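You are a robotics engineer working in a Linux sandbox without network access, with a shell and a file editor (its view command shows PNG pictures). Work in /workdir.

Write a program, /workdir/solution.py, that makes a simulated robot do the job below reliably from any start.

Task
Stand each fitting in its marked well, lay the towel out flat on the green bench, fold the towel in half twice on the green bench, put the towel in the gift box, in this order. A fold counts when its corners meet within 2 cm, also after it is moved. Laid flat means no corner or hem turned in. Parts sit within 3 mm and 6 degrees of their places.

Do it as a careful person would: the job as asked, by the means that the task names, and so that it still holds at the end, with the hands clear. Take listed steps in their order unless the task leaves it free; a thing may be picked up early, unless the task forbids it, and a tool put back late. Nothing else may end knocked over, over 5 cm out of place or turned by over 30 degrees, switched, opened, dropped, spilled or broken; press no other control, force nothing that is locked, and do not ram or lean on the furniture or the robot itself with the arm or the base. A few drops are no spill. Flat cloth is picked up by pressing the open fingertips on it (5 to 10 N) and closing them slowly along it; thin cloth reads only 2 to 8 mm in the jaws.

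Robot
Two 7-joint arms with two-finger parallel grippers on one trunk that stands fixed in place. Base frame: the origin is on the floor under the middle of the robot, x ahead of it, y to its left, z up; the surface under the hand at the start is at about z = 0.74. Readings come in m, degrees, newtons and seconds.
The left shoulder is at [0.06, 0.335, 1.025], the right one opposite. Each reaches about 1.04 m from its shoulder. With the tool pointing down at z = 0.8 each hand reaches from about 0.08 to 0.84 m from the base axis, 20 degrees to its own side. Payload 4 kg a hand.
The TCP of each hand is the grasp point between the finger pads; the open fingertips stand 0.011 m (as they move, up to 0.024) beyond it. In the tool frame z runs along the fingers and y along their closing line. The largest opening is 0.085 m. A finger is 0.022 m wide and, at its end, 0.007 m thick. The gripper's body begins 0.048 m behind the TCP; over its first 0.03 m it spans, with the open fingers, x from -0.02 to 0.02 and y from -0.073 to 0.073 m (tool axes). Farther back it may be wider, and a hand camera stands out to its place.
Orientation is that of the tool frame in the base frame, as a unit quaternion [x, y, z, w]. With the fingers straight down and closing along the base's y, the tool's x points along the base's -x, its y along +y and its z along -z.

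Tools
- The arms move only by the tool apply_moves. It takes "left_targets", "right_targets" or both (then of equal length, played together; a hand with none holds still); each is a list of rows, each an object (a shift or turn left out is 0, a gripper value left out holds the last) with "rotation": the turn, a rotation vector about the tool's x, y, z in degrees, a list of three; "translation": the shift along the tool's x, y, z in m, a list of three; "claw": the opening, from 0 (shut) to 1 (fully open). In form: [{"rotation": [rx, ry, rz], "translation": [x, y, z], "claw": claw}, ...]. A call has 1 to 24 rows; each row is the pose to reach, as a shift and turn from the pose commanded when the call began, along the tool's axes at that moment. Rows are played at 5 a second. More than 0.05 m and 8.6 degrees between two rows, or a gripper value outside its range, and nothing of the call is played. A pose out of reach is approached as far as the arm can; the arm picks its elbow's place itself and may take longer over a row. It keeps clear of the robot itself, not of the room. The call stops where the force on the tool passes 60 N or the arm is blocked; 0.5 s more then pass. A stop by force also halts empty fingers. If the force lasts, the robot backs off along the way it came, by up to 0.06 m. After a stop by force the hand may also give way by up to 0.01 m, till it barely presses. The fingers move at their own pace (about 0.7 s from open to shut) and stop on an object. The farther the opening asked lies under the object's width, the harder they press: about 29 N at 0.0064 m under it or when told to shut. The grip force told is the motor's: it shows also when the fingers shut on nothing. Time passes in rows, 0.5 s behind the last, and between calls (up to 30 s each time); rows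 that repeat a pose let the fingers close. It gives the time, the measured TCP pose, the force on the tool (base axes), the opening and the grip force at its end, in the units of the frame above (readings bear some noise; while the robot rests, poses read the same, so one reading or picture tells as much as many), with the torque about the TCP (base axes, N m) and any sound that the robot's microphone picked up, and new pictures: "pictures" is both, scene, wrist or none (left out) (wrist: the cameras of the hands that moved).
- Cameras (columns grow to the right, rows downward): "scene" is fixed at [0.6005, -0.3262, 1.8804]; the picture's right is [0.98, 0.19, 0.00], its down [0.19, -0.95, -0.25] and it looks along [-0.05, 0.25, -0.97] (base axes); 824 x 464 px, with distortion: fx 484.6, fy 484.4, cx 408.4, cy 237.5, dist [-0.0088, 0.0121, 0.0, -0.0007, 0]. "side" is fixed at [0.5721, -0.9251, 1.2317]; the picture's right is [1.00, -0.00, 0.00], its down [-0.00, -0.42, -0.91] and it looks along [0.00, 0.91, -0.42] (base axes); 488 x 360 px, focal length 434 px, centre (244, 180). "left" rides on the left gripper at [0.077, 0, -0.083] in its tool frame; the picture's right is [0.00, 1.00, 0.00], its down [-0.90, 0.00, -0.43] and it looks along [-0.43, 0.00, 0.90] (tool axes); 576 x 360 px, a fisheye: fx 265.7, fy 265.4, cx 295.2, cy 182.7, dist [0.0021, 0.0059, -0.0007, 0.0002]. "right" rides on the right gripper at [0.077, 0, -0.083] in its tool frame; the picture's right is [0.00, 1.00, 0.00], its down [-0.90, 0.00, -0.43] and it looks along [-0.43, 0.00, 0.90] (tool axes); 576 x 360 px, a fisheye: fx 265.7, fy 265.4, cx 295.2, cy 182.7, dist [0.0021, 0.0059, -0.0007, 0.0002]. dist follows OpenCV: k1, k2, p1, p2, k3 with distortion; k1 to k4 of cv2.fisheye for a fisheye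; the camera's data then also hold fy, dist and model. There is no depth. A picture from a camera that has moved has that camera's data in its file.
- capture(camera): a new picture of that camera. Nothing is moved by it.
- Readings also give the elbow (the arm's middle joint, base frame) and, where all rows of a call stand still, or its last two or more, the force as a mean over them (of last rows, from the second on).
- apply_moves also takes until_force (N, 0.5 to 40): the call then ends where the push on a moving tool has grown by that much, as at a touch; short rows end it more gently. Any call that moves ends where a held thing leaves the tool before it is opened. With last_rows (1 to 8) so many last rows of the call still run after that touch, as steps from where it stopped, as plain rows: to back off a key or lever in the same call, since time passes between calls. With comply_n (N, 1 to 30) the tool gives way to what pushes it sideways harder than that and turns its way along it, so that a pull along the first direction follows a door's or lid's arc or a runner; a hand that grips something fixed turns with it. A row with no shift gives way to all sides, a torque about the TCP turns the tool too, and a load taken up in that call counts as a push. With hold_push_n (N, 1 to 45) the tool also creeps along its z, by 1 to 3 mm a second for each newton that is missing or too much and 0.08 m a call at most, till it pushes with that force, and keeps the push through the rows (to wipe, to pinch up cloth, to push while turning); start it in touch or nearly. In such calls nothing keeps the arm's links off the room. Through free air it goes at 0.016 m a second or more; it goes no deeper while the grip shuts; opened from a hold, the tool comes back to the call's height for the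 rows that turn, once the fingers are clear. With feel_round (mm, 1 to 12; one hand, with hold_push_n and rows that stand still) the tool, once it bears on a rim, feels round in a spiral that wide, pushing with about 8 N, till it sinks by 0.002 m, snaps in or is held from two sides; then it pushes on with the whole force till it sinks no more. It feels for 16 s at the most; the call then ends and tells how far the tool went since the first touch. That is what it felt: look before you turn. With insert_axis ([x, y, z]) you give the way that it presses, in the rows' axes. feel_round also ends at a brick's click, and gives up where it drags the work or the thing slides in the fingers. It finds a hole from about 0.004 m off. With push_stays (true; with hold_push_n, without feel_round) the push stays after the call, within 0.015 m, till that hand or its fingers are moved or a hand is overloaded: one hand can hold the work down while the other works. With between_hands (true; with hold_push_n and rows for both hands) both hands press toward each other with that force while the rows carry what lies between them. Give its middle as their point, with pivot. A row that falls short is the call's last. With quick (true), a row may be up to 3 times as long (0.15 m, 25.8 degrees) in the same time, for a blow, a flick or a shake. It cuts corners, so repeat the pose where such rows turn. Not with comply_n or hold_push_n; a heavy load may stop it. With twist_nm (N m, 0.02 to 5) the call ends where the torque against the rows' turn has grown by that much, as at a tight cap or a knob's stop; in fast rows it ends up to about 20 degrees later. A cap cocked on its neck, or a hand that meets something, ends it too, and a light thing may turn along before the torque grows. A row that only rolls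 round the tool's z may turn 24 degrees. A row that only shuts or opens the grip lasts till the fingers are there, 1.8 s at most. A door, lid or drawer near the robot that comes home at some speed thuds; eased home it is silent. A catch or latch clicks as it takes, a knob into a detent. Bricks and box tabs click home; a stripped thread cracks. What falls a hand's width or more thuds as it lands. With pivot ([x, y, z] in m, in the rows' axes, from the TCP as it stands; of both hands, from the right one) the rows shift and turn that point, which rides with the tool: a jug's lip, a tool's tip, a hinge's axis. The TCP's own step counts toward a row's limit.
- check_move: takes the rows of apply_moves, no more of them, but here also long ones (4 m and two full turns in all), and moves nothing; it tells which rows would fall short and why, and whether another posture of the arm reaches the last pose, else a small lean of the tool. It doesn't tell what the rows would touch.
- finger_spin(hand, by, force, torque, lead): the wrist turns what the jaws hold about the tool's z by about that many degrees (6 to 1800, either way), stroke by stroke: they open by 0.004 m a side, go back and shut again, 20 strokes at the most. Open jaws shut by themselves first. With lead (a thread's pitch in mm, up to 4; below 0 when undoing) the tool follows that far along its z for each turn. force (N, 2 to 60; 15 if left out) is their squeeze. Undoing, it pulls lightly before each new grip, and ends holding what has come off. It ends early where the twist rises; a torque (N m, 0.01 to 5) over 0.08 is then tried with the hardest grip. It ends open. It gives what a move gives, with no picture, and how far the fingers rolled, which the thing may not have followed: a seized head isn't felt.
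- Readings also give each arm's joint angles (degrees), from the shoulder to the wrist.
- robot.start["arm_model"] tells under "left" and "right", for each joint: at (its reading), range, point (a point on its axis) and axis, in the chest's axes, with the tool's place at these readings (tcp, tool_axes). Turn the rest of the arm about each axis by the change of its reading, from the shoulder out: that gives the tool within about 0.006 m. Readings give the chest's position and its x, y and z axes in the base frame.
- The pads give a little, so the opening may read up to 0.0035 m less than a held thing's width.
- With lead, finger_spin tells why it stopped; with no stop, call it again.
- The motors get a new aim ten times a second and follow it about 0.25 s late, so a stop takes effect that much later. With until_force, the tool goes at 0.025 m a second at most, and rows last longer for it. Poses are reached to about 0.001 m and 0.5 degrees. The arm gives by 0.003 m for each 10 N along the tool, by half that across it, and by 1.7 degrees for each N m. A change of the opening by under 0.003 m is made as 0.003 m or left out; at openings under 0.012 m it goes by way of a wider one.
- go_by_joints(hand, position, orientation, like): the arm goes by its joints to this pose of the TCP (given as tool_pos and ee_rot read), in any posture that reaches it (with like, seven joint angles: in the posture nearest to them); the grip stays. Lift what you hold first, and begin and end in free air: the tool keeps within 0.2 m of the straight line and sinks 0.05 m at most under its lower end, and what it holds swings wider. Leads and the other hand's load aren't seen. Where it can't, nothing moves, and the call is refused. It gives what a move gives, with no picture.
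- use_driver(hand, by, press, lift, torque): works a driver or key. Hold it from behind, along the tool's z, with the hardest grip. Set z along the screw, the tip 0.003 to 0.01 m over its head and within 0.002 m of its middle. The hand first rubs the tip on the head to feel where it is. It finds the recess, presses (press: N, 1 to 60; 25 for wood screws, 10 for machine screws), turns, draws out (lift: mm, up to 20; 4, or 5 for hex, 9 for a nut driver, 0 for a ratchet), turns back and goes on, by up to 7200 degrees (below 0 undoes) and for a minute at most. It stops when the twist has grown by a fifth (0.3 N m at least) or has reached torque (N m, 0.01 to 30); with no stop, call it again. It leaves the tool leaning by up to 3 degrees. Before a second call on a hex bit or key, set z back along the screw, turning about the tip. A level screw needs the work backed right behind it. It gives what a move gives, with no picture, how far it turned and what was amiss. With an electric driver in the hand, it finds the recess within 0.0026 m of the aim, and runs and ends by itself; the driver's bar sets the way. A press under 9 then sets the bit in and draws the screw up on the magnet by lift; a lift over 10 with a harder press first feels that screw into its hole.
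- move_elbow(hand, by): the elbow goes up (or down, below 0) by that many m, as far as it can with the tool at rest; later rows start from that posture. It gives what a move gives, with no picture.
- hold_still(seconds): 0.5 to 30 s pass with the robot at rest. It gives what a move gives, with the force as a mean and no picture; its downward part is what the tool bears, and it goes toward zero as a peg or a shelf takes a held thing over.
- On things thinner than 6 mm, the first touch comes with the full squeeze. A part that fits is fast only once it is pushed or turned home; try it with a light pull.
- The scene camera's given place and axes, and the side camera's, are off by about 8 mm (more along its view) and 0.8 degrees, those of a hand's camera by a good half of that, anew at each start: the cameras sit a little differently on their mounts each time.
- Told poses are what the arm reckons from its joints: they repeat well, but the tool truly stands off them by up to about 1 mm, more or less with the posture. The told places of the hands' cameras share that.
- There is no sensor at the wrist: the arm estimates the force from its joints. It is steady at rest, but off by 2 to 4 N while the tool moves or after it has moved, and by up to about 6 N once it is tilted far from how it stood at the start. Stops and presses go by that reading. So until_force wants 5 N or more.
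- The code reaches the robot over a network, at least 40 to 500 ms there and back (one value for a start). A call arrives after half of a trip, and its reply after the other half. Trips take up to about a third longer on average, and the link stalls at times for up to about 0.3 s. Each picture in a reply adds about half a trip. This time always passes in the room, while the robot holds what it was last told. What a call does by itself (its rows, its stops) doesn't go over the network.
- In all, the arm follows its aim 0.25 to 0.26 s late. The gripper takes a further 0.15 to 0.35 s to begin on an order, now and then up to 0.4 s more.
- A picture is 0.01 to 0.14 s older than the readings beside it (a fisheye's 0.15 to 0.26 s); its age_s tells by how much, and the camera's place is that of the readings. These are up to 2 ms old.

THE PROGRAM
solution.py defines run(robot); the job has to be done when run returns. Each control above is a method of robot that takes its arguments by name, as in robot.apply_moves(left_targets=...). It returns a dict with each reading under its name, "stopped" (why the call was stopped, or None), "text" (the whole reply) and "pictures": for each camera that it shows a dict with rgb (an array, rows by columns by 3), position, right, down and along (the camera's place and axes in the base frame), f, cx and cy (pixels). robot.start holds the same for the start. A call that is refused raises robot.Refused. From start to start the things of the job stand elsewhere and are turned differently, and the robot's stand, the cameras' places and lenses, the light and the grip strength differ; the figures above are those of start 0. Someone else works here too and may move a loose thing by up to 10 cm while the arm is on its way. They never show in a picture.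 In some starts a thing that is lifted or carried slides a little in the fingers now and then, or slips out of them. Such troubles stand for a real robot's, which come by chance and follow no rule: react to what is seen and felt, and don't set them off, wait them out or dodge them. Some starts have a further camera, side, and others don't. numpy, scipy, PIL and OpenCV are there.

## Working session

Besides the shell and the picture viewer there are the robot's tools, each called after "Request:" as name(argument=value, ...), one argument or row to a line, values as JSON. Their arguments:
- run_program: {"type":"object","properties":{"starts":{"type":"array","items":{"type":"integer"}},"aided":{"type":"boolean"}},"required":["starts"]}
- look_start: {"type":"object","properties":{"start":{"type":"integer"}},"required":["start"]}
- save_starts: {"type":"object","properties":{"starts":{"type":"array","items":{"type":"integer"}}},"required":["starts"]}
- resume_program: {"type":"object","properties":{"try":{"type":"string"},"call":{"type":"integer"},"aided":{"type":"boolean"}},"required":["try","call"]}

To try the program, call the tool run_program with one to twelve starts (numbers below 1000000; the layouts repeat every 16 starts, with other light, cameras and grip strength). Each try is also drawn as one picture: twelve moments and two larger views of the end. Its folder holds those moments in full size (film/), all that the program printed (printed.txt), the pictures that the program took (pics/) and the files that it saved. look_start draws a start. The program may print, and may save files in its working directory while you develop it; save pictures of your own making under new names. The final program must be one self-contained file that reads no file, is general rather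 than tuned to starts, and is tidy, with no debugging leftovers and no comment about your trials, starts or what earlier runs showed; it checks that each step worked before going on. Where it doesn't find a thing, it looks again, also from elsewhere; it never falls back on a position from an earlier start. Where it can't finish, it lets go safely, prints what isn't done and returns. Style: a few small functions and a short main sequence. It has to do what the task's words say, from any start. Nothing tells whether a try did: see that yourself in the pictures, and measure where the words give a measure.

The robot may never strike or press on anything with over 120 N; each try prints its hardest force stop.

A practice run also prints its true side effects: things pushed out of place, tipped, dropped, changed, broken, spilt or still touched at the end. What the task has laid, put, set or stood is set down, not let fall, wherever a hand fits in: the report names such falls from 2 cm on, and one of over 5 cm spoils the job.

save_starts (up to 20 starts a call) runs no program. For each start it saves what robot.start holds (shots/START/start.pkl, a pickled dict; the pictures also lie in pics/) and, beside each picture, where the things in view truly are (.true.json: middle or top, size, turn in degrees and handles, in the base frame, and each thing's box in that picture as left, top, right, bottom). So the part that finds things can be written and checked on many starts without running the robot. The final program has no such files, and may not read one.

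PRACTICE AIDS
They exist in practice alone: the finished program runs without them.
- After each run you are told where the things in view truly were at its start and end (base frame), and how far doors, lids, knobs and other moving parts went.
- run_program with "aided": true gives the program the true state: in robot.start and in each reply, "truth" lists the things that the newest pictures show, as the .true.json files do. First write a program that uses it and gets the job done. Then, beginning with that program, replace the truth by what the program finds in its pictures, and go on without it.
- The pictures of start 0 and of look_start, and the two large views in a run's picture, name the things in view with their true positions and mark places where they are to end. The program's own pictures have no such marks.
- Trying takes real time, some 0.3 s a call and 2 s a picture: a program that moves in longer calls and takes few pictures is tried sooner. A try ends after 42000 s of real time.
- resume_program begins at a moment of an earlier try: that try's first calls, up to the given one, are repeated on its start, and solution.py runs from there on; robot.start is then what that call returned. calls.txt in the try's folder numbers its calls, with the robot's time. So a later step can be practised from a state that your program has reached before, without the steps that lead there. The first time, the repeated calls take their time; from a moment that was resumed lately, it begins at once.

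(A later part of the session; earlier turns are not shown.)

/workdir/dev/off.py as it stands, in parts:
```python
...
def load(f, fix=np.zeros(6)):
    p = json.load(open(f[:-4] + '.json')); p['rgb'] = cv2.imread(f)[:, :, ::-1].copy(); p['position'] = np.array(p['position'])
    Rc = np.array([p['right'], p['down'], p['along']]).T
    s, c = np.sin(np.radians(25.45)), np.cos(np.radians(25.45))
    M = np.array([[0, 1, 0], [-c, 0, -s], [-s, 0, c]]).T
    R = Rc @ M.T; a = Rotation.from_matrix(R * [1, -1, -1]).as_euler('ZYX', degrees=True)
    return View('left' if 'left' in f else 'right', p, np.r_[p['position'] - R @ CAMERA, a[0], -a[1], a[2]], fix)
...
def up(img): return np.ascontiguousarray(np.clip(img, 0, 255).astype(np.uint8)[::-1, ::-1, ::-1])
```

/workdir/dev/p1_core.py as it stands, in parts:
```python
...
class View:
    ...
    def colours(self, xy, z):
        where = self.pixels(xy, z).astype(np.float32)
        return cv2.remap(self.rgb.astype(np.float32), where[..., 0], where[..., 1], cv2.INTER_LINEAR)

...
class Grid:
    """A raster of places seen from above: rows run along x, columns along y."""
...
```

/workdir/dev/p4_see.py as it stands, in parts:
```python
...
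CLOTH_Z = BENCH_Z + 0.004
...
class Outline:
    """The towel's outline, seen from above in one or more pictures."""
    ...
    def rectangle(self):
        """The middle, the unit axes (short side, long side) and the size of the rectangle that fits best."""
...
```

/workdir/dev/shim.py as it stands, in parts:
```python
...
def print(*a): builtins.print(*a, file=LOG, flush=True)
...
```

```bash
cd /workdir; cat /tmp/g1.py; python3 /tmp/g1.py runs/022_start6[3-9] runs/022_start7[0-3]; cat dev/ed.py; cat dev/fl.sh
```

```text
import sys,re,numpy as np
def T(l): return np.array([float(x) for x in re.findall(r'-?\d*\.\d+|-?\d+\.',l.split(']]')[0])]).reshape(4,3)
for d in sys.argv[1:]:
    last=None; st={}
    for l in open(d+'/log.txt'):
        if l.startswith('      T'): last=T(l)
        if l.startswith('STATE'): st[l.split()[1]]=last
        if l.startswith('LAID'): st['laid']=last
        if l.startswith('MARK'): st[l.split()[1]]=last
        if l.startswith('RESULT'): st['end']=last
    if 'fold1' not in st: continue
    f=st['flat']; near=np.argsort(f[:,0])[:2]; far=np.argsort(f[:,0])[2:]
    two,three=near[np.argsort(f[near,1])]; b,t=far[np.argsort(f[far,1])]
    print(d, 'flat len near %.0f far %.0f wid r %.0f l %.0f'%tuple(1e3*np.linalg.norm(f[i,:2]-f[j,:2]) for i,j in ((two,three),(b,t),(two,b),(three,t))), 'skew %.0f %.0f'%((f[two,1]-f[b,1])*1e3,(f[three,1]-f[t,1])*1e3))
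    g=st['fold1']
    print('    f1 over r %3.0f l %3.0f  out r %3.0f l %3.0f'%((g[two,0]-g[b,0])*1e3,(g[three,0]-g[t,0])*1e3,-(g[two,1]-g[b,1])*1e3,(g[three,1]-g[t,1])*1e3),' z',((g[[b,two,three,t],2]-.74)*1e3).round(), 'moved',((g-f)[[b,t],:2]*1e3).round().tolist())
    for k in st:
        if k in ('fit','flat','fold1'): continue
        c=st[k][[b,two,three,t]]*1e3; lat,ln=(c[:,0],-c[:,1]) if k=='fold2' else (-c[:,1],-c[:,0])
        D=np.linalg.norm(c[:,None,:2]-c[:,:2],axis=-1).max()
        print('    %-6s lat %s  len %s  z %s max %2.0f'%(k,' '.join('%3.0f'%v for v in lat[1:]-lat[0]),' '.join('%3.0f'%v for v in ln[1:]-ln[0]),' '.join('%2.0f'%v for v in c[:,2]-c[:,2].min()),D))
runs/022_start63 flat len near 396 far 389 wid r 273 l 273 skew -18 -11
    f1 over r   6 l  -3  out r  -4 l  -1  z [ 3. 13. 15.  3.] moved [[4.0, -2.0], [-1.0, 0.0]]
    fold2  lat   7   0   6  len  -4   3 -16  z  0  5 11 21 max 20
    laid   lat   6  -1  11  len  -2  10 -12  z  0  5 11 18 max 25
    end    lat   6  -2  10  len  -1   7 -11  z  0  5 10 18 max 22
runs/022_start64 flat len near 392 far 397 wid r 264 l 274 skew 6 1
    f1 over r  -1 l   9  out r   7 l -11  z [ 3. 21.  9.  3.] moved [[10.0, 3.0], [-5.0, 2.0]]
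    fold2  lat   1  -4  -6  len   7   8  -5  z  0  9 16 25 max 14
    laid   lat   1  -3   2  len  16  15   2  z  0  3 10 22 max 16
    end    lat   0  -3   1  len  13  12   3  z  0  2 10 22 max 13
runs/022_start65 flat len near 363 far 399 wid r 267 l 276 skew 39 4
    f1 over r   9 l -18  out r -15 l -13  z [ 3. 15.  9.  3.] moved [[-3.0, -3.0], [-6.0, -4.0]]
    fold2  lat  11 -13  12  len -14  -4  -8  z  0  8 13 17 max 26
    laid   lat  11 -12  13  len  -2  10   6  z  0  7 10 16 max 26
    end    lat  10 -13  13  len  -1   6   6  z  0  7  9 17 max 26
runs/022_start66 flat len near 393 far 393 wid r 272 l 276 skew -3 -3
    f1 over r   1 l   3  out r  -0 l  -7  z [ 3. 12. 16.  3.] moved [[8.0, 0.0], [-4.0, 1.0]]
    fold2  lat   2  -4  -8  len   1   5  -3  z  0  6 14 22 max 11
    laid   lat  -3  -3  -2  len   4  12   3  z  0  5 11 20 max 12
    end    lat  -2  -3  -3  len   5  12   5  z  0  5 11 20 max 12
runs/022_start67 flat len near 396 far 387 wid r 268 l 271 skew -16 -7
    f1 over r   7 l   1  out r  -4 l  -9  z [ 3. 12. 15.  3.] moved [[3.0, -4.0], [1.0, 0.0]]
    fold2  lat   7  -4  -1  len  -4  -5 -22  z  0  7 13 22 max 22
    laid   lat  -7  -9   0  len  14  12  -8  z  0  0 17 22 max 23
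    end    lat  -8  -9   0  len   9   9  -7  z  0  0 18 24 max 18
runs/022_start68 flat len near 393 far 395 wid r 268 l 274 skew 23 22
    f1 over r   1 l  -1  out r   3 l  -5  z [ 3. 13. 19.  3.] moved [[7.0, 0.0], [-4.0, 2.0]]
    fold2  lat   1  -5  -1  len   4  11  -2  z  0  6 11 18 max 14
    laid   lat   0  -7   8  len  12  18   0  z  0  4 10 17 max 23
    end    lat   0  -8   8  len  10  10   0  z  0  4 10 25 max 19
runs/022_start69 flat len near 389 far 395 wid r 273 l 271 skew -1 -7
    f1 over r   2 l   9  out r   3 l -12  z [ 3. 12. 18.  3.] moved [[7.0, -3.0], [-4.0, -3.0]]
    fold2  lat   1  -1  -6  len   3   1 -13  z  0  6 12 20 max 17
    laid   lat   2   6   4  len  12  13   1  z  0  4 10 20 max 14
    end    lat   2   6   5  len  12  13   2  z  0  4 10 20 max 14
runs/022_start70 flat len near 391 far 398 wid r 272 l 267 skew 7 0
    f1 over r  -2 l   1  out r   2 l -11  z [ 3.  8. 10.  3.] moved [[6.0, -4.0], [2.0, -6.0]]
    fold2  lat  -2  -8  -8  len   2   7  -6  z  0  5 10 19 max 13
    laid   lat  -1  -4   2  len  13  21   6  z  0  3  6 18 max 21
    end    lat  -2  -5   2  len  11  14   5  z  0  1  7 24 max 15
runs/022_start71 flat len near 397 far 387 wid r 267 l 273 skew -10 0
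    f1 over r   5 l   5  out r  -3 l  -8  z [ 7. 13. 14.  3.] moved [[7.0, -1.0], [2.0, 1.0]]
    fold2  lat   5  -1  -3  len  -2 -13 -25  z  0  6 10 18 max 25
    laid   lat  -6  -7  -7  len   6   0 -14  z  0  4 10 21 max 20
    end    lat  -6  -7  -6  len   3   2 -12  z  0  4 10 21 max 15
runs/022_start72 flat len near 393 far 392 wid r 265 l 273 skew -4 -3
    f1 over r  -1 l   1  out r   2 l  -9  z [ 7. 13. 13.  3.] moved [[14.0, 1.0], [0.0, 0.0]]
    fold2  lat   0  -4  -1  len   2  -9 -24  z  0  6 11 18 max 26
    laid   lat -10  -8   0  len  14   8  -9  z  0  1 10 17 max 25
    end    lat  -8  -8   1  len   6   6  -9  z  2  0 19 23 max 17
runs/022_start73 flat len near 395 far 391 wid r 267 l 270 skew -8 -4
    f1 over r   2 l  -3  out r  -3 l  -7  z [ 3. 12. 11.  3.] moved [[10.0, 2.0], [0.0, -1.0]]
    fold2  lat   2  -5   3  len  -4 -13 -29  z  0  6 14 20 max 29
    laid   lat  -5  -7   6  len  18  14  -7  z  0  2 14 18 max 27
    end    lat  -6  -7   6  len  13  13  -7  z  0  2 14 19 max 24
def sub(f,a,b):
    f='/workdir/dev/'+f; s=open(f).read(); assert a in s,(f,a); open(f,'w').write(s.replace(a,b))
def cut(f,a,b,new):
    f='/workdir/dev/'+f; s=open(f).read(); i=s.index(a); j=s.index(b,i) if b else len(s); open(f,'w').write(s[:i]+new+s[j:])
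#!/bin/bash
for d in "$@"; do echo -n "== ${d##*start}: "; cat $d/log.txt | awk '/^[0-9]+ [0-9]+s/{if ($2 !~ /^0s/) {t=$2; sub(/\(.*/,"",t)}} /OUTLINE area/{printf "%s A%.2f ", t, $3} /^SPAN/{printf "S%.2f ", $2} /^EDGE /{printf "E%s(%.2f) ", substr($2,1,1), $3} /^TIP/{printf "tip "} /^CORNER/{printf "c "} /MISHAP/{printf "[%s] ", substr($0,8,28)} /^STATE/{printf "<%s %s> ", $2, $3} /^RESULT|^FAILED/{printf "%s ", $0} END{print t}'; done
```

```bash
cd /workdir; cat /tmp/g5.py; echo ------; cat /tmp/g4.py; echo -----; sed -n '/^LAID/,$p' runs/022_start73/log.txt | cut -c1-200
```

```text
exec(open('/workdir/dev/off.py').read())
S=pickle.load(open('/workdir/shots/51/start.pkl','rb')) if os.path.exists('/workdir/shots/51') else pickle.load(open('/workdir/shots/3/start.pkl','rb'))
A={h:Arm(S,h) for h in HANDS}
L=dict(pickle.load(open('022_start51/log.pkl','rb')))
for n in range(17,26): print(n,np.round(L[n]['right_joint angles']))
for q in np.linspace(np.radians(L[24]['right_joint angles']),np.radians(L[25]['right_joint angles']),9): print(A['right'].forward(q)[0].round(3))
import re
big=[]
for d in glob.glob('02[12]_*'):
    L=dict(pickle.load(open(d+'/log.pkl','rb')))
    for l in open(d+'/log.txt'):
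        m=re.match(r'(\d+) \S+ go_by_joints<(\S+) ([LR]) \S+ \S+ (\S+)',l)
        if m:
            n=int(m[1]); h='left' if m[3]=='L' else 'right'; p=max(k for k in L if k<n)
            a,b=np.radians(L[p][h+'_joint angles']),np.radians(L[n][h+'_joint angles'])
            P=np.array([A[h].forward(q)[0] for q in np.linspace(a,b,9)])
            if float(m[4])<.92: big.append((round(np.degrees(np.abs(a-b).max())),float(m[4]),round(norm(P-P[0]).max(),3),round(P[:,2].min(),3),d[-2:],n))
print(len(big)); print(*sorted(big)[::-1][:25],sep='\n')
v=load('022_start51/v/072_right.png'); g=Grid((.45,-.15),(.7,.1),.0015); t=v.tints(g.xy,.752)
print(t[0][::10,::10].round(2))
------
import pickle,sys,numpy as np
for d in sys.argv[1:]:
    L=pickle.load(open(d+'/log.pkl','rb')); last=None; print(d)
    for n,r in L:
        for t in r.get('truth') or []:
            if t['name']=='gift box' and 'centre' in t:
                v=(t['centre'],t['yaw'])
                if v!=last: print('  ',n,round(r['clock']),v,'prev seen',seen if last else None)
                last=v; seen=n
-----
LAID
309 616s(7) travel<square_up R 0.4846 -0.1137 0.8624 h0 t-0 r-0 w70.4 F-1,0,0  
310 617s(4) square_up<settle_in_box R 0.4852 -0.1123 0.8085 h0 t0 r0 w70.4 F0,1,1  
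311 620s(24) square_up<settle_in_box R 0.4851 -0.1129 0.7757 h-0 t0 r0 w70.4 F-1,1,5 !11 (right hand): the force on the tool changed by as much as 
      T [[.363 -.176 .766] [.341 -.164 .761] [.337 -.165 .749] [.355 -.17 .747]] 0.27 0.784
312 622s(31) square_up<settle_in_box R 0.4610 -0.1139 0.7758 h-0 t0 r0 w70.4 F3,0,4  
      T [[.345 -.176 .766] [.326 -.163 .761] [.325 -.164 .749] [.338 -.17 .747]] 0.26 0.781
313 624s(17) lift<square_up R 0.4598 -0.1136 0.8549 h-0 t0 r0 w70.4 F0,0,-1  
      T [[.345 -.176 .766] [.325 -.163 .761] [.325 -.164 .749] [.338 -.17 .747]] 0.27 0.781
314 626s(6) travel<look_at R 0.3957 -0.1684 0.9913 h26 t25 r0 w85.2 F0,0,-1  
315 627s(4) look<look_at R 0.3958 -0.1679 0.9915 h26 t24 r0 w85.2 F0,0,-1  PIC
BOX [ 0.4446 -0.1438  0.1465]
316 629s(4) travel<look_at R 0.3964 -0.1688 0.9622 h26 t25 r0 w85.2 F1,1,0  
317 630s(4) look<look_at R 0.3965 -0.1686 0.9626 h26 t25 r0 w85.2 F1,1,0  PIC
318 631s(4) travel<look_at R 0.3333 -0.1511 0.9680 h34 t15 r-0 w85.2 F0,-1,-0  
319 632s(3) look<look_at R 0.3338 -0.1514 0.9675 h34 t15 r-0 w85.2 F0,-0,-0  PIC
OUTLINE area 0.273 c [ 0.4228 -0.1007] ang -90 size [0.1485 0.1965] [([0.321, -0.16], 112, 0), ([0.526, -0.17], 88, 1), ([0.515, -0.027], 96, 1), ([0.325, -0.024], 85, 1)]
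320 0s(3) _scene<settle_in_box  PIC
321 0s(2) snap<pack_towel  PIC
322 0s(2) snap<pack_towel  PIC
RESULT True
323 636s(6) travel<park R 0.4166 -0.3596 1.0720 h0 t10 r0 w85.2 F0,0,-1  
```

```bash
cd /workdir; for s in 73 67 66; do echo "=== $s"; sed -n '/^STATE fold2/,/^LAID/p' runs/022_start$s/log.txt | cut -c1-170; done
```

```text
=== 73
STATE fold2 285
286 572s(7) travel<park L 0.3393 0.3602 1.1025 h0 t-0 r-0 w84.8 F0,0,1  
287 573s(5) travel<look_at R 0.3942 -0.1683 0.9924 h26 t25 r-0 w85.2 F-0,-0,-0  
288 575s(6) look<look_at R 0.3943 -0.1685 0.9921 h26 t25 r-0 w85.2 F-0,-0,-0  PIC
BOX [ 0.4446 -0.1438  0.1465]
289 578s(9) travel<pinch R 0.6118 0.0645 0.8734 h3 t-0 r9 w80.0 F1,1,1  
290 580s(5) pinch<scoop R 0.6127 0.0633 0.7972 h3 t-0 r9 w80.0 F2,1,-0  
291 582s(22) pinch<scoop R 0.6138 0.0641 0.7611 h3 t0 r9 w80.4 F0,0,2 !10 (right hand): the force on the tool changed by as much as 
      T [[.679 .065 .763] [.671 .049 .757] [.678 .039 .749] [.676 .035 .743]] 0.27 0.775
292 587s(66) pinch<scoop R 0.6133 0.0975 0.7732 h3 t1 r19 w14.8 F2,2,10  
      T [[.674 .104 .793] [.67 .09 .796] [.661 .065 .751] [.658 .069 .745]] 0.22 0.798
293 588s(21) pinch<scoop R 0.6128 0.1044 0.7800 h3 t-0 r0 w13.6 F1,1,7  
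      T [[.672 .127 .797] [.667 .109 .807] [.662 .069 .768] [.661 .071 .763]] 0.21 0.807
294 594s(117) carry<lay R 0.6037 -0.0965 0.9595 h-86 t1 r-0 w12.8 F0,1,-1  
      T [[.643 -.155 .965] [.621 -.152 .981] [.583 -.152 .955] [.586 -.152 .929]] 0.07 0.981
295 596s(26) carry<lay R 0.6029 -0.1051 0.9592 h-90 t1 r-0 w12.8 F0,1,-0  
      T [[.639 -.165 .965] [.62 -.161 .981] [.579 -.16 .955] [.582 -.16 .928]] 0.07 0.981
296 600s(62) carry<lay R 0.4021 -0.1067 0.7871 h-90 t-0 r0 w12.8 F2,-0,2  
      T [[.446 -.153 .804] [.427 -.148 .814] [.377 -.159 .781] [.372 -.154 .759]] 0.21 0.814
297 0s(5) snap<box_towel  PIC
      T [[.446 -.152 .804] [.428 -.146 .813] [.377 -.159 .781] [.372 -.153 .759]] 0.21 0.813
298 0s(7) snap<box_towel  PIC
      T [[.446 -.153 .804] [.427 -.147 .813] [.377 -.159 .781] [.371 -.154 .759]] 0.21 0.813
299 602s(25) box_towel<fold_and_box R 0.3763 -0.1068 0.7858 h-90 t-0 r-0 w65.2 F2,0,-0  
      T [[.363 -.175 .766] [.345 -.163 .771] [.337 -.164 .758] [.355 -.17 .747]] 0.26 0.785
300 603s(10) lift<box_towel R 0.3762 -0.1068 0.8759 h-90 t-0 r-0 w65.2 F0,0,-1  
      T [[.362 -.176 .765] [.341 -.163 .761] [.337 -.165 .749] [.355 -.17 .747]] 0.27 0.784
301 607s(11) travel<look_at R 0.3947 -0.1688 0.9918 h26 t25 r-0 w85.2 F1,0,-1  
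302 608s(3) look<look_at R 0.3947 -0.1689 0.9919 h26 t25 r-0 w85.2 F1,0,-1  PIC
BOX [ 0.4446 -0.1438  0.1465]
303 610s(4) travel<look_at R 0.3970 -0.1679 0.9622 h26 t25 r1 w85.2 F-0,1,0  
304 610s(3) look<look_at R 0.3962 -0.1676 0.9620 h26 t25 r1 w85.2 F0,1,0  PIC
305 612s(4) travel<look_at R 0.3338 -0.1518 0.9677 h34 t15 r-0 w85.2 F0,1,-1  
306 613s(3) look<look_at R 0.3338 -0.1518 0.9677 h34 t15 r-0 w85.2 F0,1,-1  PIC
OUTLINE area 0.279 c [ 0.4415 -0.1004] ang 89 size [0.146 0.204] [([0.336, -0.16], 116, 0), ([0.549, -0.169], 88, 1), ([0.536, -0.026], 95, 1), ([0.345, -0.024], 90, 1)]
307 0s(3) _scene<settle_in_box  PIC
308 0s(2) _scene<settle_in_box  PIC
LAID
=== 67
STATE fold2 332
333 685s(4) travel<park L 0.3395 0.3607 1.1033 h0 t0 r-0 w85.3 F1,-1,1  
334 687s(4) travel<look_at R 0.2992 -0.1752 0.9924 h33 t25 r-0 w85.3 F-3,-2,0  
335 688s(4) look<look_at R 0.2991 -0.1752 0.9925 h33 t25 r-0 w85.3 F-3,-2,0  PIC
BOX [ 0.3456 -0.145  -0.2008]
336 691s(6) travel<pinch R 0.6094 0.0682 0.8724 h2 t-0 r9 w80.3 F-2,-2,1  
337 693s(2) pinch<scoop R 0.6107 0.0652 0.7986 h2 t0 r9 w80.3 F-3,-2,2  
338 696s(11) pinch<scoop R 0.6115 0.0663 0.7603 h2 t0 r9 w80.3 F-3,-3,4 !10 (right hand): the force on the tool changed by as much as 
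      T [[.671 .06 .766] [.668 .043 .757] [.679 .041 .75] [.672 .037 .743]] 0.27 0.777
339 699s(36) pinch<scoop R 0.6141 0.0950 0.7732 h1 t1 r19 w13.3 F-1,-5,14  
      T [[.671 .106 .802] [.665 .066 .791] [.658 .055 .751] [.649 .062 .745]] 0.22 0.802
340 700s(20) pinch<scoop R 0.6126 0.1052 0.7782 h2 t-1 r0 w12.4 F-0,-3,9  
      T [[.668 .134 .798] [.664 .087 .808] [.658 .06 .765] [.649 .065 .759]] 0.21 0.808
341 706s(75) carry<lay R 0.5077 -0.0992 0.9601 h-86 t-0 r-0 w12.1 F-2,-2,1  
      T [[.516 -.168 .967] [.489 -.157 .98] [.466 -.139 .95] [.47 -.139 .932]] 0.07 0.983
342 707s(18) carry<lay R 0.5036 -0.1081 0.9602 h-90 t0 r-0 w12.1 F-2,-1,2  
      T [[.505 -.177 .967] [.48 -.164 .979] [.46 -.145 .95] [.463 -.146 .932]] 0.08 0.983
343 711s(62) carry<lay R 0.3036 -0.1074 0.7859 h-90 t-0 r0 w12.1 F0,-3,5  
      T [[.322 -.169 .803] [.274 -.158 .805] [.261 -.147 .777] [.268 -.152 .751]] 0.22 0.811
344 0s(5) snap<box_towel  PIC
      T [[.322 -.169 .803] [.273 -.158 .805] [.261 -.147 .777] [.268 -.152 .751]] 0.22 0.811
345 0s(8) snap<box_towel  PIC
346 714s(25) box_towel<fold_and_box R 0.2776 -0.1077 0.7852 h-90 t-0 r-0 w65.7 F-2,-2,1  
      T [[.26 -.171 .769] [.24 -.162 .764] [.238 -.164 .747] [.252 -.171 .747]] 0.26 0.786
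347 715s(7) lift<box_towel R 0.2775 -0.1076 0.8756 h-90 t-0 r-0 w65.7 F-2,-1,0  
348 720s(12) travel<look_at R 0.2985 -0.1755 0.9912 h33 t25 r0 w85.3 F-1,-1,0  
349 720s(4) look<look_at R 0.2986 -0.1757 0.9912 h33 t25 r0 w85.3 F-1,-1,-0  PIC
BOX [ 0.3456 -0.145  -0.2008]
350 722s(4) travel<look_at R 0.3347 -0.1527 0.9676 h34 t15 r-0 w85.3 F-2,-1,1  
351 725s(6) go_by_joints<set_posture R 0.3339 -0.1524 0.9681 h33 t15 r0 w85.3 F-2,-3,1  
352 726s(4) look<look_at R 0.3338 -0.1524 0.9683 h33 t15 r0 w85.3 F-1,-3,1  PIC
353 727s(3) travel<look_at R 0.2363 -0.1560 0.9677 h46 t15 r-0 w85.3 F-2,-2,0  
354 728s(3) look<look_at R 0.2369 -0.1558 0.9680 h45 t15 r-0 w85.3 F-2,-1,0  PIC
OUTLINE area 0.268 c [ 0.342  -0.1032] ang -90 size [0.1395 0.2029] [([0.236, -0.162], 96, 0), ([0.448, -0.172], 88, 1), ([0.439, -0.032], 90, 1), ([0.248, -0.032], 82, 0
355 0s(2) _scene<settle_in_box  PIC
356 0s(2) _scene<settle_in_box  PIC
LAID
=== 66
STATE fold2 258
259 501s(3) travel<park L 0.3391 0.3599 1.1036 h-0 t0 r-0 w85.3 F-0,1,0  
260 503s(4) go_by_joints<set_posture L 0.3398 0.3605 1.1034 h-0 t0 r-0 w85.3 F-1,2,-1  
261 505s(4) travel<look_at R 0.2951 -0.2198 0.9921 h25 t25 r-0 w85.3 F-1,-0,2  
262 506s(3) look<look_at R 0.2949 -0.2198 0.9921 h25 t25 r-0 w85.3 F-1,-0,2  PIC
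BOX [ 0.345  -0.1957 -0.2844]
263 510s(8) travel<pinch R 0.6141 -0.0083 0.8710 h4 t-0 r9 w80.4 F-2,0,0  
264 511s(3) pinch<scoop R 0.6160 -0.0093 0.7978 h4 t-0 r9 w80.4 F-1,-1,-1  
265 514s(13) pinch<scoop R 0.6161 -0.0092 0.7602 h4 t-0 r9 w80.8 F-0,0,3 !10 (right hand): the force on the tool changed by as much as 
266 517s(35) pinch<scoop R 0.6179 0.0219 0.7731 h3 t1 r19 w15.3 F1,-2,13  
      T [[.675 .034 .806] [.666 -.007 .767] [.675 -.007 .76] [.669 -.007 .745]] 0.22 0.806
267 518s(18) pinch<scoop R 0.6165 0.0315 0.7786 h4 t0 r0 w14.0 F0,0,7  
      T [[.67 .061 .807] [.664 .002 .782] [.674 .0 .775] [.669 -.004 .758]] 0.21 0.808
268 525s(90) carry<lay R 0.5036 -0.1588 0.9585 h-90 t1 r-1 w12.7 F1,-0,-1  
      T [[.543 -.213 .976] [.476 -.215 .945] [.478 -.219 .939] [.46 -.203 .923]] 0.09 0.987
269 526s(10) carry<lay R 0.5036 -0.1588 0.9587 h-90 t1 r-1 w12.7 F1,-1,-1  
      T [[.544 -.213 .976] [.476 -.215 .945] [.478 -.219 .939] [.46 -.203 .923]] 0.08 0.987
270 530s(50) carry<lay R 0.3068 -0.1562 0.7859 h-90 t6 r-8 w12.7 F3,-1,4  
      T [[.342 -.212 .808] [.273 -.208 .791] [.277 -.216 .784] [.269 -.21 .747]] 0.21 0.813
271 0s(3) snap<box_towel  PIC
      T [[.342 -.212 .809] [.273 -.208 .791] [.277 -.216 .785] [.269 -.21 .747]] 0.21 0.813
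272 0s(3) snap<box_towel  PIC
      T [[.342 -.212 .808] [.273 -.208 .791] [.277 -.216 .785] [.269 -.21 .747]] 0.21 0.813
273 532s(22) box_towel<fold_and_box R 0.2801 -0.1560 0.7852 h-90 t6 r-8 w65.7 F0,-1,1  
      T [[.261 -.225 .767] [.253 -.225 .758] [.26 -.225 .752] [.264 -.227 .747]] 0.26 0.779
274 533s(15) lift<box_towel R 0.2802 -0.1564 0.8753 h-90 t6 r-8 w65.7 F-1,-2,-2  
      T [[.261 -.226 .767] [.252 -.225 .758] [.26 -.225 .752] [.264 -.228 .747]] 0.26 0.779
275 537s(11) travel<look_at R 0.2949 -0.2190 0.9906 h26 t25 r0 w85.3 F0,-0,-1  
276 540s(7) go_by_joints<set_posture R 0.2954 -0.2201 0.9914 h26 t25 r-0 w85.3 F-0,1,0  
277 540s(4) look<look_at R 0.2953 -0.2201 0.9915 h26 t25 r-0 w85.3 F-0,1,0  PIC
BOX [ 0.345  -0.1957 -0.2844]
278 542s(4) travel<look_at R 0.3316 -0.2011 0.9685 h25 t15 r0 w85.3 F-3,-0,-1  
279 543s(4) look<look_at R 0.3316 -0.2011 0.9683 h25 t15 r0 w85.3 F-3,-0,-1  PIC
280 544s(4) travel<look_at R 0.2342 -0.2043 0.9683 h36 t15 r0 w85.3 F0,0,-1  
281 545s(4) look<look_at R 0.2345 -0.2048 0.9678 h36 t15 r0 w85.3 F0,-0,-1  PIC
OUTLINE area 0.276 c [ 0.3444 -0.1517] ang -85 size [0.1445 0.2038] [([0.244, -0.228], 90, 1), ([0.457, -0.214], 83, 1), ([0.43, -0.072], 101, 1), ([0.23, -0.088], 77, 1)
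282 0s(3) _scene<settle_in_box  PIC
283 0s(2) _scene<settle_in_box  PIC
LAID
```

```bash
cd /workdir; cat /tmp/g3.py; sed -n '/^STATE fold1/,/^STATE fold2/p' runs/022_start73/log.txt | cut -c1-170;  sed -n '/^STATE fold1/,/^STATE fold2/p' runs/022_start70/log.txt | cut -c1-170
```

```text
exec(open('/workdir/dev/off.py').read())
import re
def T(l): return np.array([float(x) for x in re.findall(r'-?\d*\.\d+|-?\d+\.',l.split(']]')[0])]).reshape(4,3)
rows=[]; ims=[]
for d in sys.argv[1:]:
    if not os.path.exists(d+'/fold2.pkl'): continue
    S=pickle.load(open(d+'/fit.pkl','rb')); b=S['bench']; last=None; pics=[]; st={}; hand=None
    for l in open(d+'/log.txt'):
        if l.startswith('      T'): last=T(l)
        if 'PIC' in l and 'look' in l: pics.append(int(l.split()[0]))
        if 'fold1' in st and re.match(r'\d+ \S+ carry<fold_over',l): hand=[float(x) for x in l.split()[4:6]]
        if l.startswith('STATE'):
            k=l.split()[1]; st[k]=last,pics[-2:]
            if k=='flat': st={k:st[k]}
            if k=='fold2':
                f=st['flat'][0]; near=np.argsort(f[:,0])[:2]; far=np.argsort(f[:,0])[2:]
                two,three=near[np.argsort(f[near,1])]; bb,t=far[np.argsort(f[far,1])]; ids=[bb,two,three,t]
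                V=[load(glob.glob(d+'/v/%03d_*t.png'%n)[0],S['fix']['left']) for n in st['fold1'][1]]; o=Outline(V,b)
                (L,ow),(R,_)=o.end(1),o.end(-1); ac=along(bearing(ow)-90)
                g=st['fold1'][0][ids,:2]; h=st['fold2'][0][ids,:2]
                def prof(E,w):
                    a,out=(o.line-E)@ac,(o.line-E)@w
                    return [np.median(out[(out>-.04)&(np.abs(a-x)<.008)])*1e3 for x in (-.052,.052)]
                pl,pr=prof(L,ow),prof(R,-ow)
                tl=[(g[i]-L)@ow*1e3 for i in (2,3)]; tr=[(g[i]-R)@-ow*1e3 for i in (0,1)]
                ln=(h-R)@-ow*1e3; lat=(h-R)@ac*1e3
                err=(ln[2]+ln[3]-ln[0]-ln[1])/2
                print(d[:3],d[-2:],'len %.0f'%(norm(L-R)*1e3),'profL',np.round(pl),'profR',np.round(pr),'trueL(3,t)',np.round(tl),'trueR(b,2)',np.round(tr),'after',ln.round(),'err %.0f'%err,'lat',lat.round(), 'ids',ids[0],ids[1])
                rows.append([err,*pl,*pr,np.mean(tl),np.mean(tr),norm(L-R)*1e3-395])
                G=Grid(o.middle-(.1,.23),o.middle+(.1,.23),.001); im=up(V[0].colours(G.xy,CLOTH_Z)*1.15); cv2.putText(im,d[-2:]+' %.0f'%err,(3,14),0,.5,(255,255,255),1); ims.append(im[:198,:458])
rows=np.array(rows)
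for cols in ([2,4],[1,2,3,4],[5,6],[2,4,7]):
    A=np.c_[rows[:,cols],np.ones(len(rows))]; c=np.linalg.lstsq(A,rows[:,0],rcond=None)[0]; print(cols,c.round(2),'sd %.1f of %.1f'%((A@c-rows[:,0]).std(),rows[:,0].std()))
ims+=[ims[0]*0]*(-len(ims)%4); cv2.imwrite('/tmp/o.png',np.vstack([np.hstack(ims[i:i+4]) for i in range(0,len(ims),4)]))
STATE fold1 269
270 540s(8) travel<pinch L 0.5945 0.4038 0.8744 h2 t0 r-6 w60.4 F-0,1,0  
271 543s(6) pinch<scoop L 0.5933 0.4044 0.7971 h3 t-0 r-6 w60.4 F1,0,1  
272 545s(12) pinch<scoop L 0.5942 0.4053 0.7627 h3 t-0 r-6 w60.4 F2,-1,3 !10 (left hand): the force on the tool changed by as much as  
273 548s(38) pinch<scoop L 0.5969 0.3828 0.7689 h2 t0 r-9 w12.8 F2,4,10  
      T [[.653 .409 .767] [.652 .399 .775] [.677 .044 .752] [.675 .04 .743]] 0.46 0.777
274 550s(14) pinch<scoop L 0.5965 0.3765 0.7724 h2 t-0 r-0 w12.0 F2,0,3  
      T [[.649 .409 .771] [.648 .394 .783] [.677 .044 .751] [.675 .04 .743]] 0.45 0.784
275 555s(61) carry<fold_over L 0.6079 0.0933 0.7868 h2 t-0 r0 w11.6 F0,1,2  
      T [[.67 .116 .781] [.667 .102 .792] [.677 .039 .749] [.676 .035 .743]] 0.27 0.794
276 556s(12) carry<fold_over L 0.6081 0.0924 0.7853 h2 t-0 r0 w11.6 F1,1,3  
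      T [[.67 .116 .781] [.667 .101 .791] [.677 .038 .749] [.676 .035 .743]] 0.27 0.792
277 557s(17) fold_over<fold_across L 0.6079 0.0924 0.7839 h2 t-0 r0 w40.8 F1,0,2  
      T [[.678 .071 .778] [.669 .06 .78] [.677 .039 .748] [.676 .035 .743]] 0.27 0.788
278 560s(26) fold_over<fold_across L 0.6111 0.0326 0.8556 h2 t-0 r0 w40.8 F1,-1,-1  
      T [[.679 .064 .763] [.671 .048 .757] [.678 .039 .749] [.676 .035 .743]] 0.27 0.775
279 563s(8) travel<look_at L 0.4333 0.2404 1.0509 h-14 t25 r-1 w84.8 F-0,0,-0  
280 565s(6) go_by_joints<set_posture L 0.4329 0.2408 1.0522 h-14 t25 r0 w84.8 F1,1,0  
281 566s(6) look<look_at L 0.4328 0.2407 1.0522 h-14 t25 r0 w84.8 F0,1,0  PIC
282 568s(5) travel<look_at L 0.3087 0.2462 1.0520 h-20 t25 r-0 w84.8 F1,1,0  
283 569s(4) look<look_at L 0.3088 0.2462 1.0520 h-20 t25 r-0 w84.8 F1,1,0  PIC
OUTLINE area 0.274 c [0.6065 0.1337] ang 3 size [0.1483 0.1972] [([0.543, 0.029], 89, 1), ([0.674, 0.04], 108, 0), ([0.677, 0.233], 78, 0), ([0.528, 0.229], 91, 1)]
284 0s(3) _scene<survey_towel  PIC
285 0s(3) _scene<fold_and_box  PIC
STATE fold2 285
STATE fold1 383
384 798s(7) travel<pinch L 0.5443 0.3483 0.8732 h-0 t0 r-6 w60.3 F-1,-1,-1  
385 800s(3) pinch<scoop L 0.5432 0.3479 0.7974 h-0 t-0 r-6 w60.3 F-0,0,1  
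386 802s(11) pinch<scoop L 0.5443 0.3485 0.7624 h-0 t-0 r-6 w60.3 F1,-1,3 !10 (left hand): the force on the tool changed by as much as  
387 806s(27) pinch<scoop L 0.5463 0.3258 0.7680 h-0 t0 r-9 w8.8 F-0,3,10  
      T [[.611 -.022 .748] [.612 -.02 .743] [.592 .346 .743] [.603 .347 .753]] 0.48 0.77
388 807s(9) pinch<scoop L 0.5442 0.3193 0.7706 h-0 t-0 r-0 w8.3 F-2,-1,1  
      T [[.611 -.022 .748] [.612 -.02 .743] [.588 .346 .743] [.6 .344 .756]] 0.48 0.773
389 812s(42) carry<fold_over L 0.5433 0.0330 0.7874 h-0 t-0 r0 w8.3 F-2,0,3  
      T [[.611 -.028 .748] [.612 -.026 .743] [.587 .061 .765] [.601 .056 .776]] 0.27 0.79
390 813s(6) carry<fold_over L 0.5439 0.0317 0.7865 h-0 t-0 r0 w8.3 F-1,1,3  
      T [[.61 -.028 .748] [.612 -.026 .743] [.587 .06 .765] [.601 .055 .775]] 0.27 0.789
391 816s(19) fold_over<fold_across L 0.5441 0.0319 0.7854 h-0 t-0 r0 w40.3 F-0,-1,-0  
      T [[.61 -.029 .748] [.612 -.027 .743] [.603 .051 .769] [.607 .03 .791]] 0.27 0.791
392 819s(15) fold_over<fold_across L 0.5436 -0.0278 0.8548 h-0 t-0 r0 w40.3 F0,-1,0  
      T [[.61 -.029 .748] [.612 -.027 .743] [.604 -.021 .762] [.604 -.034 .753]] 0.27 0.774
393 822s(6) travel<look_at L 0.4547 0.1945 1.0502 h-20 t25 r-0 w84.8 F0,0,-0  
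394 824s(5) go_by_joints<set_posture L 0.4549 0.1945 1.0522 h-20 t25 r-0 w84.8 F0,0,0  
395 825s(3) look<look_at L 0.4549 0.1945 1.0521 h-20 t25 r-0 w84.8 F0,0,0  PIC
396 827s(2) travel<look_at L 0.3799 0.1769 1.0578 h-26 t15 r0 w84.8 F0,0,-2  
397 828s(3) look<look_at L 0.3803 0.1770 1.0576 h-26 t15 r0 w84.8 F-0,0,-2  PIC
OUTLINE area 0.267 c [0.5482 0.0674] ang -3 size [0.1409 0.2031] [([0.471, -0.029], 88, 1), ([0.609, -0.037], 93, 1), ([0.624, 0.169], 87, 1), ([0.481, 0.169], 91, 1)]
398 0s(2) _scene<survey_towel  PIC
399 0s(2) _scene<fold_and_box  PIC
STATE fold2 399
```

```bash
cd /workdir; cat > /tmp/h3.py <<'E'
exec(open('/workdir/dev/off.py').read())
import re
def T(l): return np.array([float(x) for x in re.findall(r'-?\d*\.\d+|-?\d+\.',l.split(']]')[0])]).reshape(4,3)
ims=[]
for d in sys.argv[1:]:
    if not os.path.exists(d+'/fold2.pkl'): continue
    S=pickle.load(open(d+'/fit.pkl','rb')); b=S['bench']; last=None; pics=[]; st={}; w=None
    for l in open(d+'/log.txt'):
        if l.startswith('      T'): last=T(l)
        if 'PIC' in l and 'look' in l: pics.append(int(l.split()[0]))
        if 'fold1' in st and re.match(r'\d+ \S+ carry<fold_over',l): w=float(re.search(r' w([\d.]+)',l)[1])
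        if l.startswith('STATE'):
            k=l.split()[1]; st[k]=last,pics[-2:]
            if k=='flat': st={k:st[k]}
            if k=='fold2':
                f=st['flat'][0]; near=np.argsort(f[:,0])[:2]; far=np.argsort(f[:,0])[2:]
                two,three=near[np.argsort(f[near,1])]; bb,t=far[np.argsort(f[far,1])]; ids=[bb,two,three,t]
                V=[load(glob.glob(d+'/v/%03d_*t.png'%n)[0],S['fix']['left']) for n in st['fold2'][1]]; o=Outline(V,b)
                h=st['fold2'][0][ids,:2]; err=(h[0,1]+h[1,1]-h[2,1]-h[3,1])/2*1e3
                print(d[-12:],'w',w,'err %.0f'%err,'size',o.rectangle()[2]*1e3,'ids',ids)
                G=Grid(o.middle-(.1,.13),o.middle+(.1,.13),.0007); im=up(V[0].colours(G.xy,CLOTH_Z+.012)*1.25)
                for p,c in zip(h,((255,0,0),(0,255,0),(0,0,255),(255,255,255))):
                    i=(p-G.low)/G.cell; cv2.circle(im,(int(im.shape[1]-i[1]),int(im.shape[0]-i[0])),3,c,1)
                cv2.putText(im,d[-2:]+' e%.0f w%.1f'%(err,w),(3,14),0,.5,(255,255,255),1); ims.append((err,im[:284,:370]))
ims=[i for _,i in sorted(ims,key=lambda e:e[0])]
ims+=[ims[0]*0]*(-len(ims)%4); cv2.imwrite('/tmp/o.png',np.vstack([np.hstack(ims[i:i+4]) for i in range(0,len(ims),4)]))
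E
python3 /tmp/h3.py runs/021_* ; python3 /tmp/h3.py runs/022_*
```

```text
/021_start52 w 8.4 err 2 size [142.4355 204.1396] ids [np.int64(3), np.int64(2), np.int64(1), np.int64(0)]
/021_start53 w 9.2 err -12 size [137.2273 199.8912] ids [np.int64(3), np.int64(2), np.int64(1), np.int64(0)]
/021_start55 w 7.6 err -8 size [142.5312 195.6349] ids [np.int64(1), np.int64(0), np.int64(3), np.int64(2)]
/021_start57 w 7.2 err -7 size [142.1592 202.6054] ids [np.int64(1), np.int64(0), np.int64(3), np.int64(2)]
/021_start60 w 6.8 err -18 size [138.7748 193.1698] ids [np.int64(1), np.int64(0), np.int64(3), np.int64(2)]
/021_start61 w 7.3 err -15 size [141.3328 201.4125] ids [np.int64(1), np.int64(0), np.int64(3), np.int64(2)]
/021_start62 w 7.6 err -5 size [139.8745 195.4182] ids [np.int64(0), np.int64(1), np.int64(2), np.int64(3)]
/022_start63 w 8.0 err -4 size [142.6547 199.7322] ids [np.int64(3), np.int64(2), np.int64(1), np.int64(0)]
/022_start64 w 8.4 err -2 size [139.383  203.5611] ids [np.int64(2), np.int64(3), np.int64(0), np.int64(1)]
/022_start65 w 8.0 err 1 size [143.1715 196.9531] ids [np.int64(0), np.int64(1), np.int64(2), np.int64(3)]
/022_start66 w 8.4 err 1 size [140.0523 201.7849] ids [np.int64(3), np.int64(2), np.int64(1), np.int64(0)]
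/022_start67 w 7.7 err -12 size [145.1939 194.7468] ids [np.int64(3), np.int64(2), np.int64(1), np.int64(0)]
/022_start68 w 7.6 err -21 size [142.1137 198.5864] ids [np.int64(2), np.int64(3), np.int64(0), np.int64(1)]
/022_start68 w 8.4 err 2 size [140.6384 204.5334] ids [np.int64(3), np.int64(2), np.int64(1), np.int64(0)]
/022_start69 w 8.4 err -8 size [139.7593 199.9288] ids [np.int64(3), np.int64(2), np.int64(1), np.int64(0)]
/022_start70 w 8.3 err -0 size [140.9424 203.1309] ids [np.int64(1), np.int64(0), np.int64(3), np.int64(2)]
/022_start71 w 7.5 err -18 size [141.4832 196.9675] ids [np.int64(1), np.int64(0), np.int64(3), np.int64(2)]
/022_start72 w 7.2 err -17 size [144.7351 198.    ] ids [np.int64(1), np.int64(0), np.int64(3), np.int64(2)]
/022_start73 w 11.6 err -19 size [148.274  197.1648] ids [np.int64(3), np.int64(2), np.int64(1), np.int64(0)]
```

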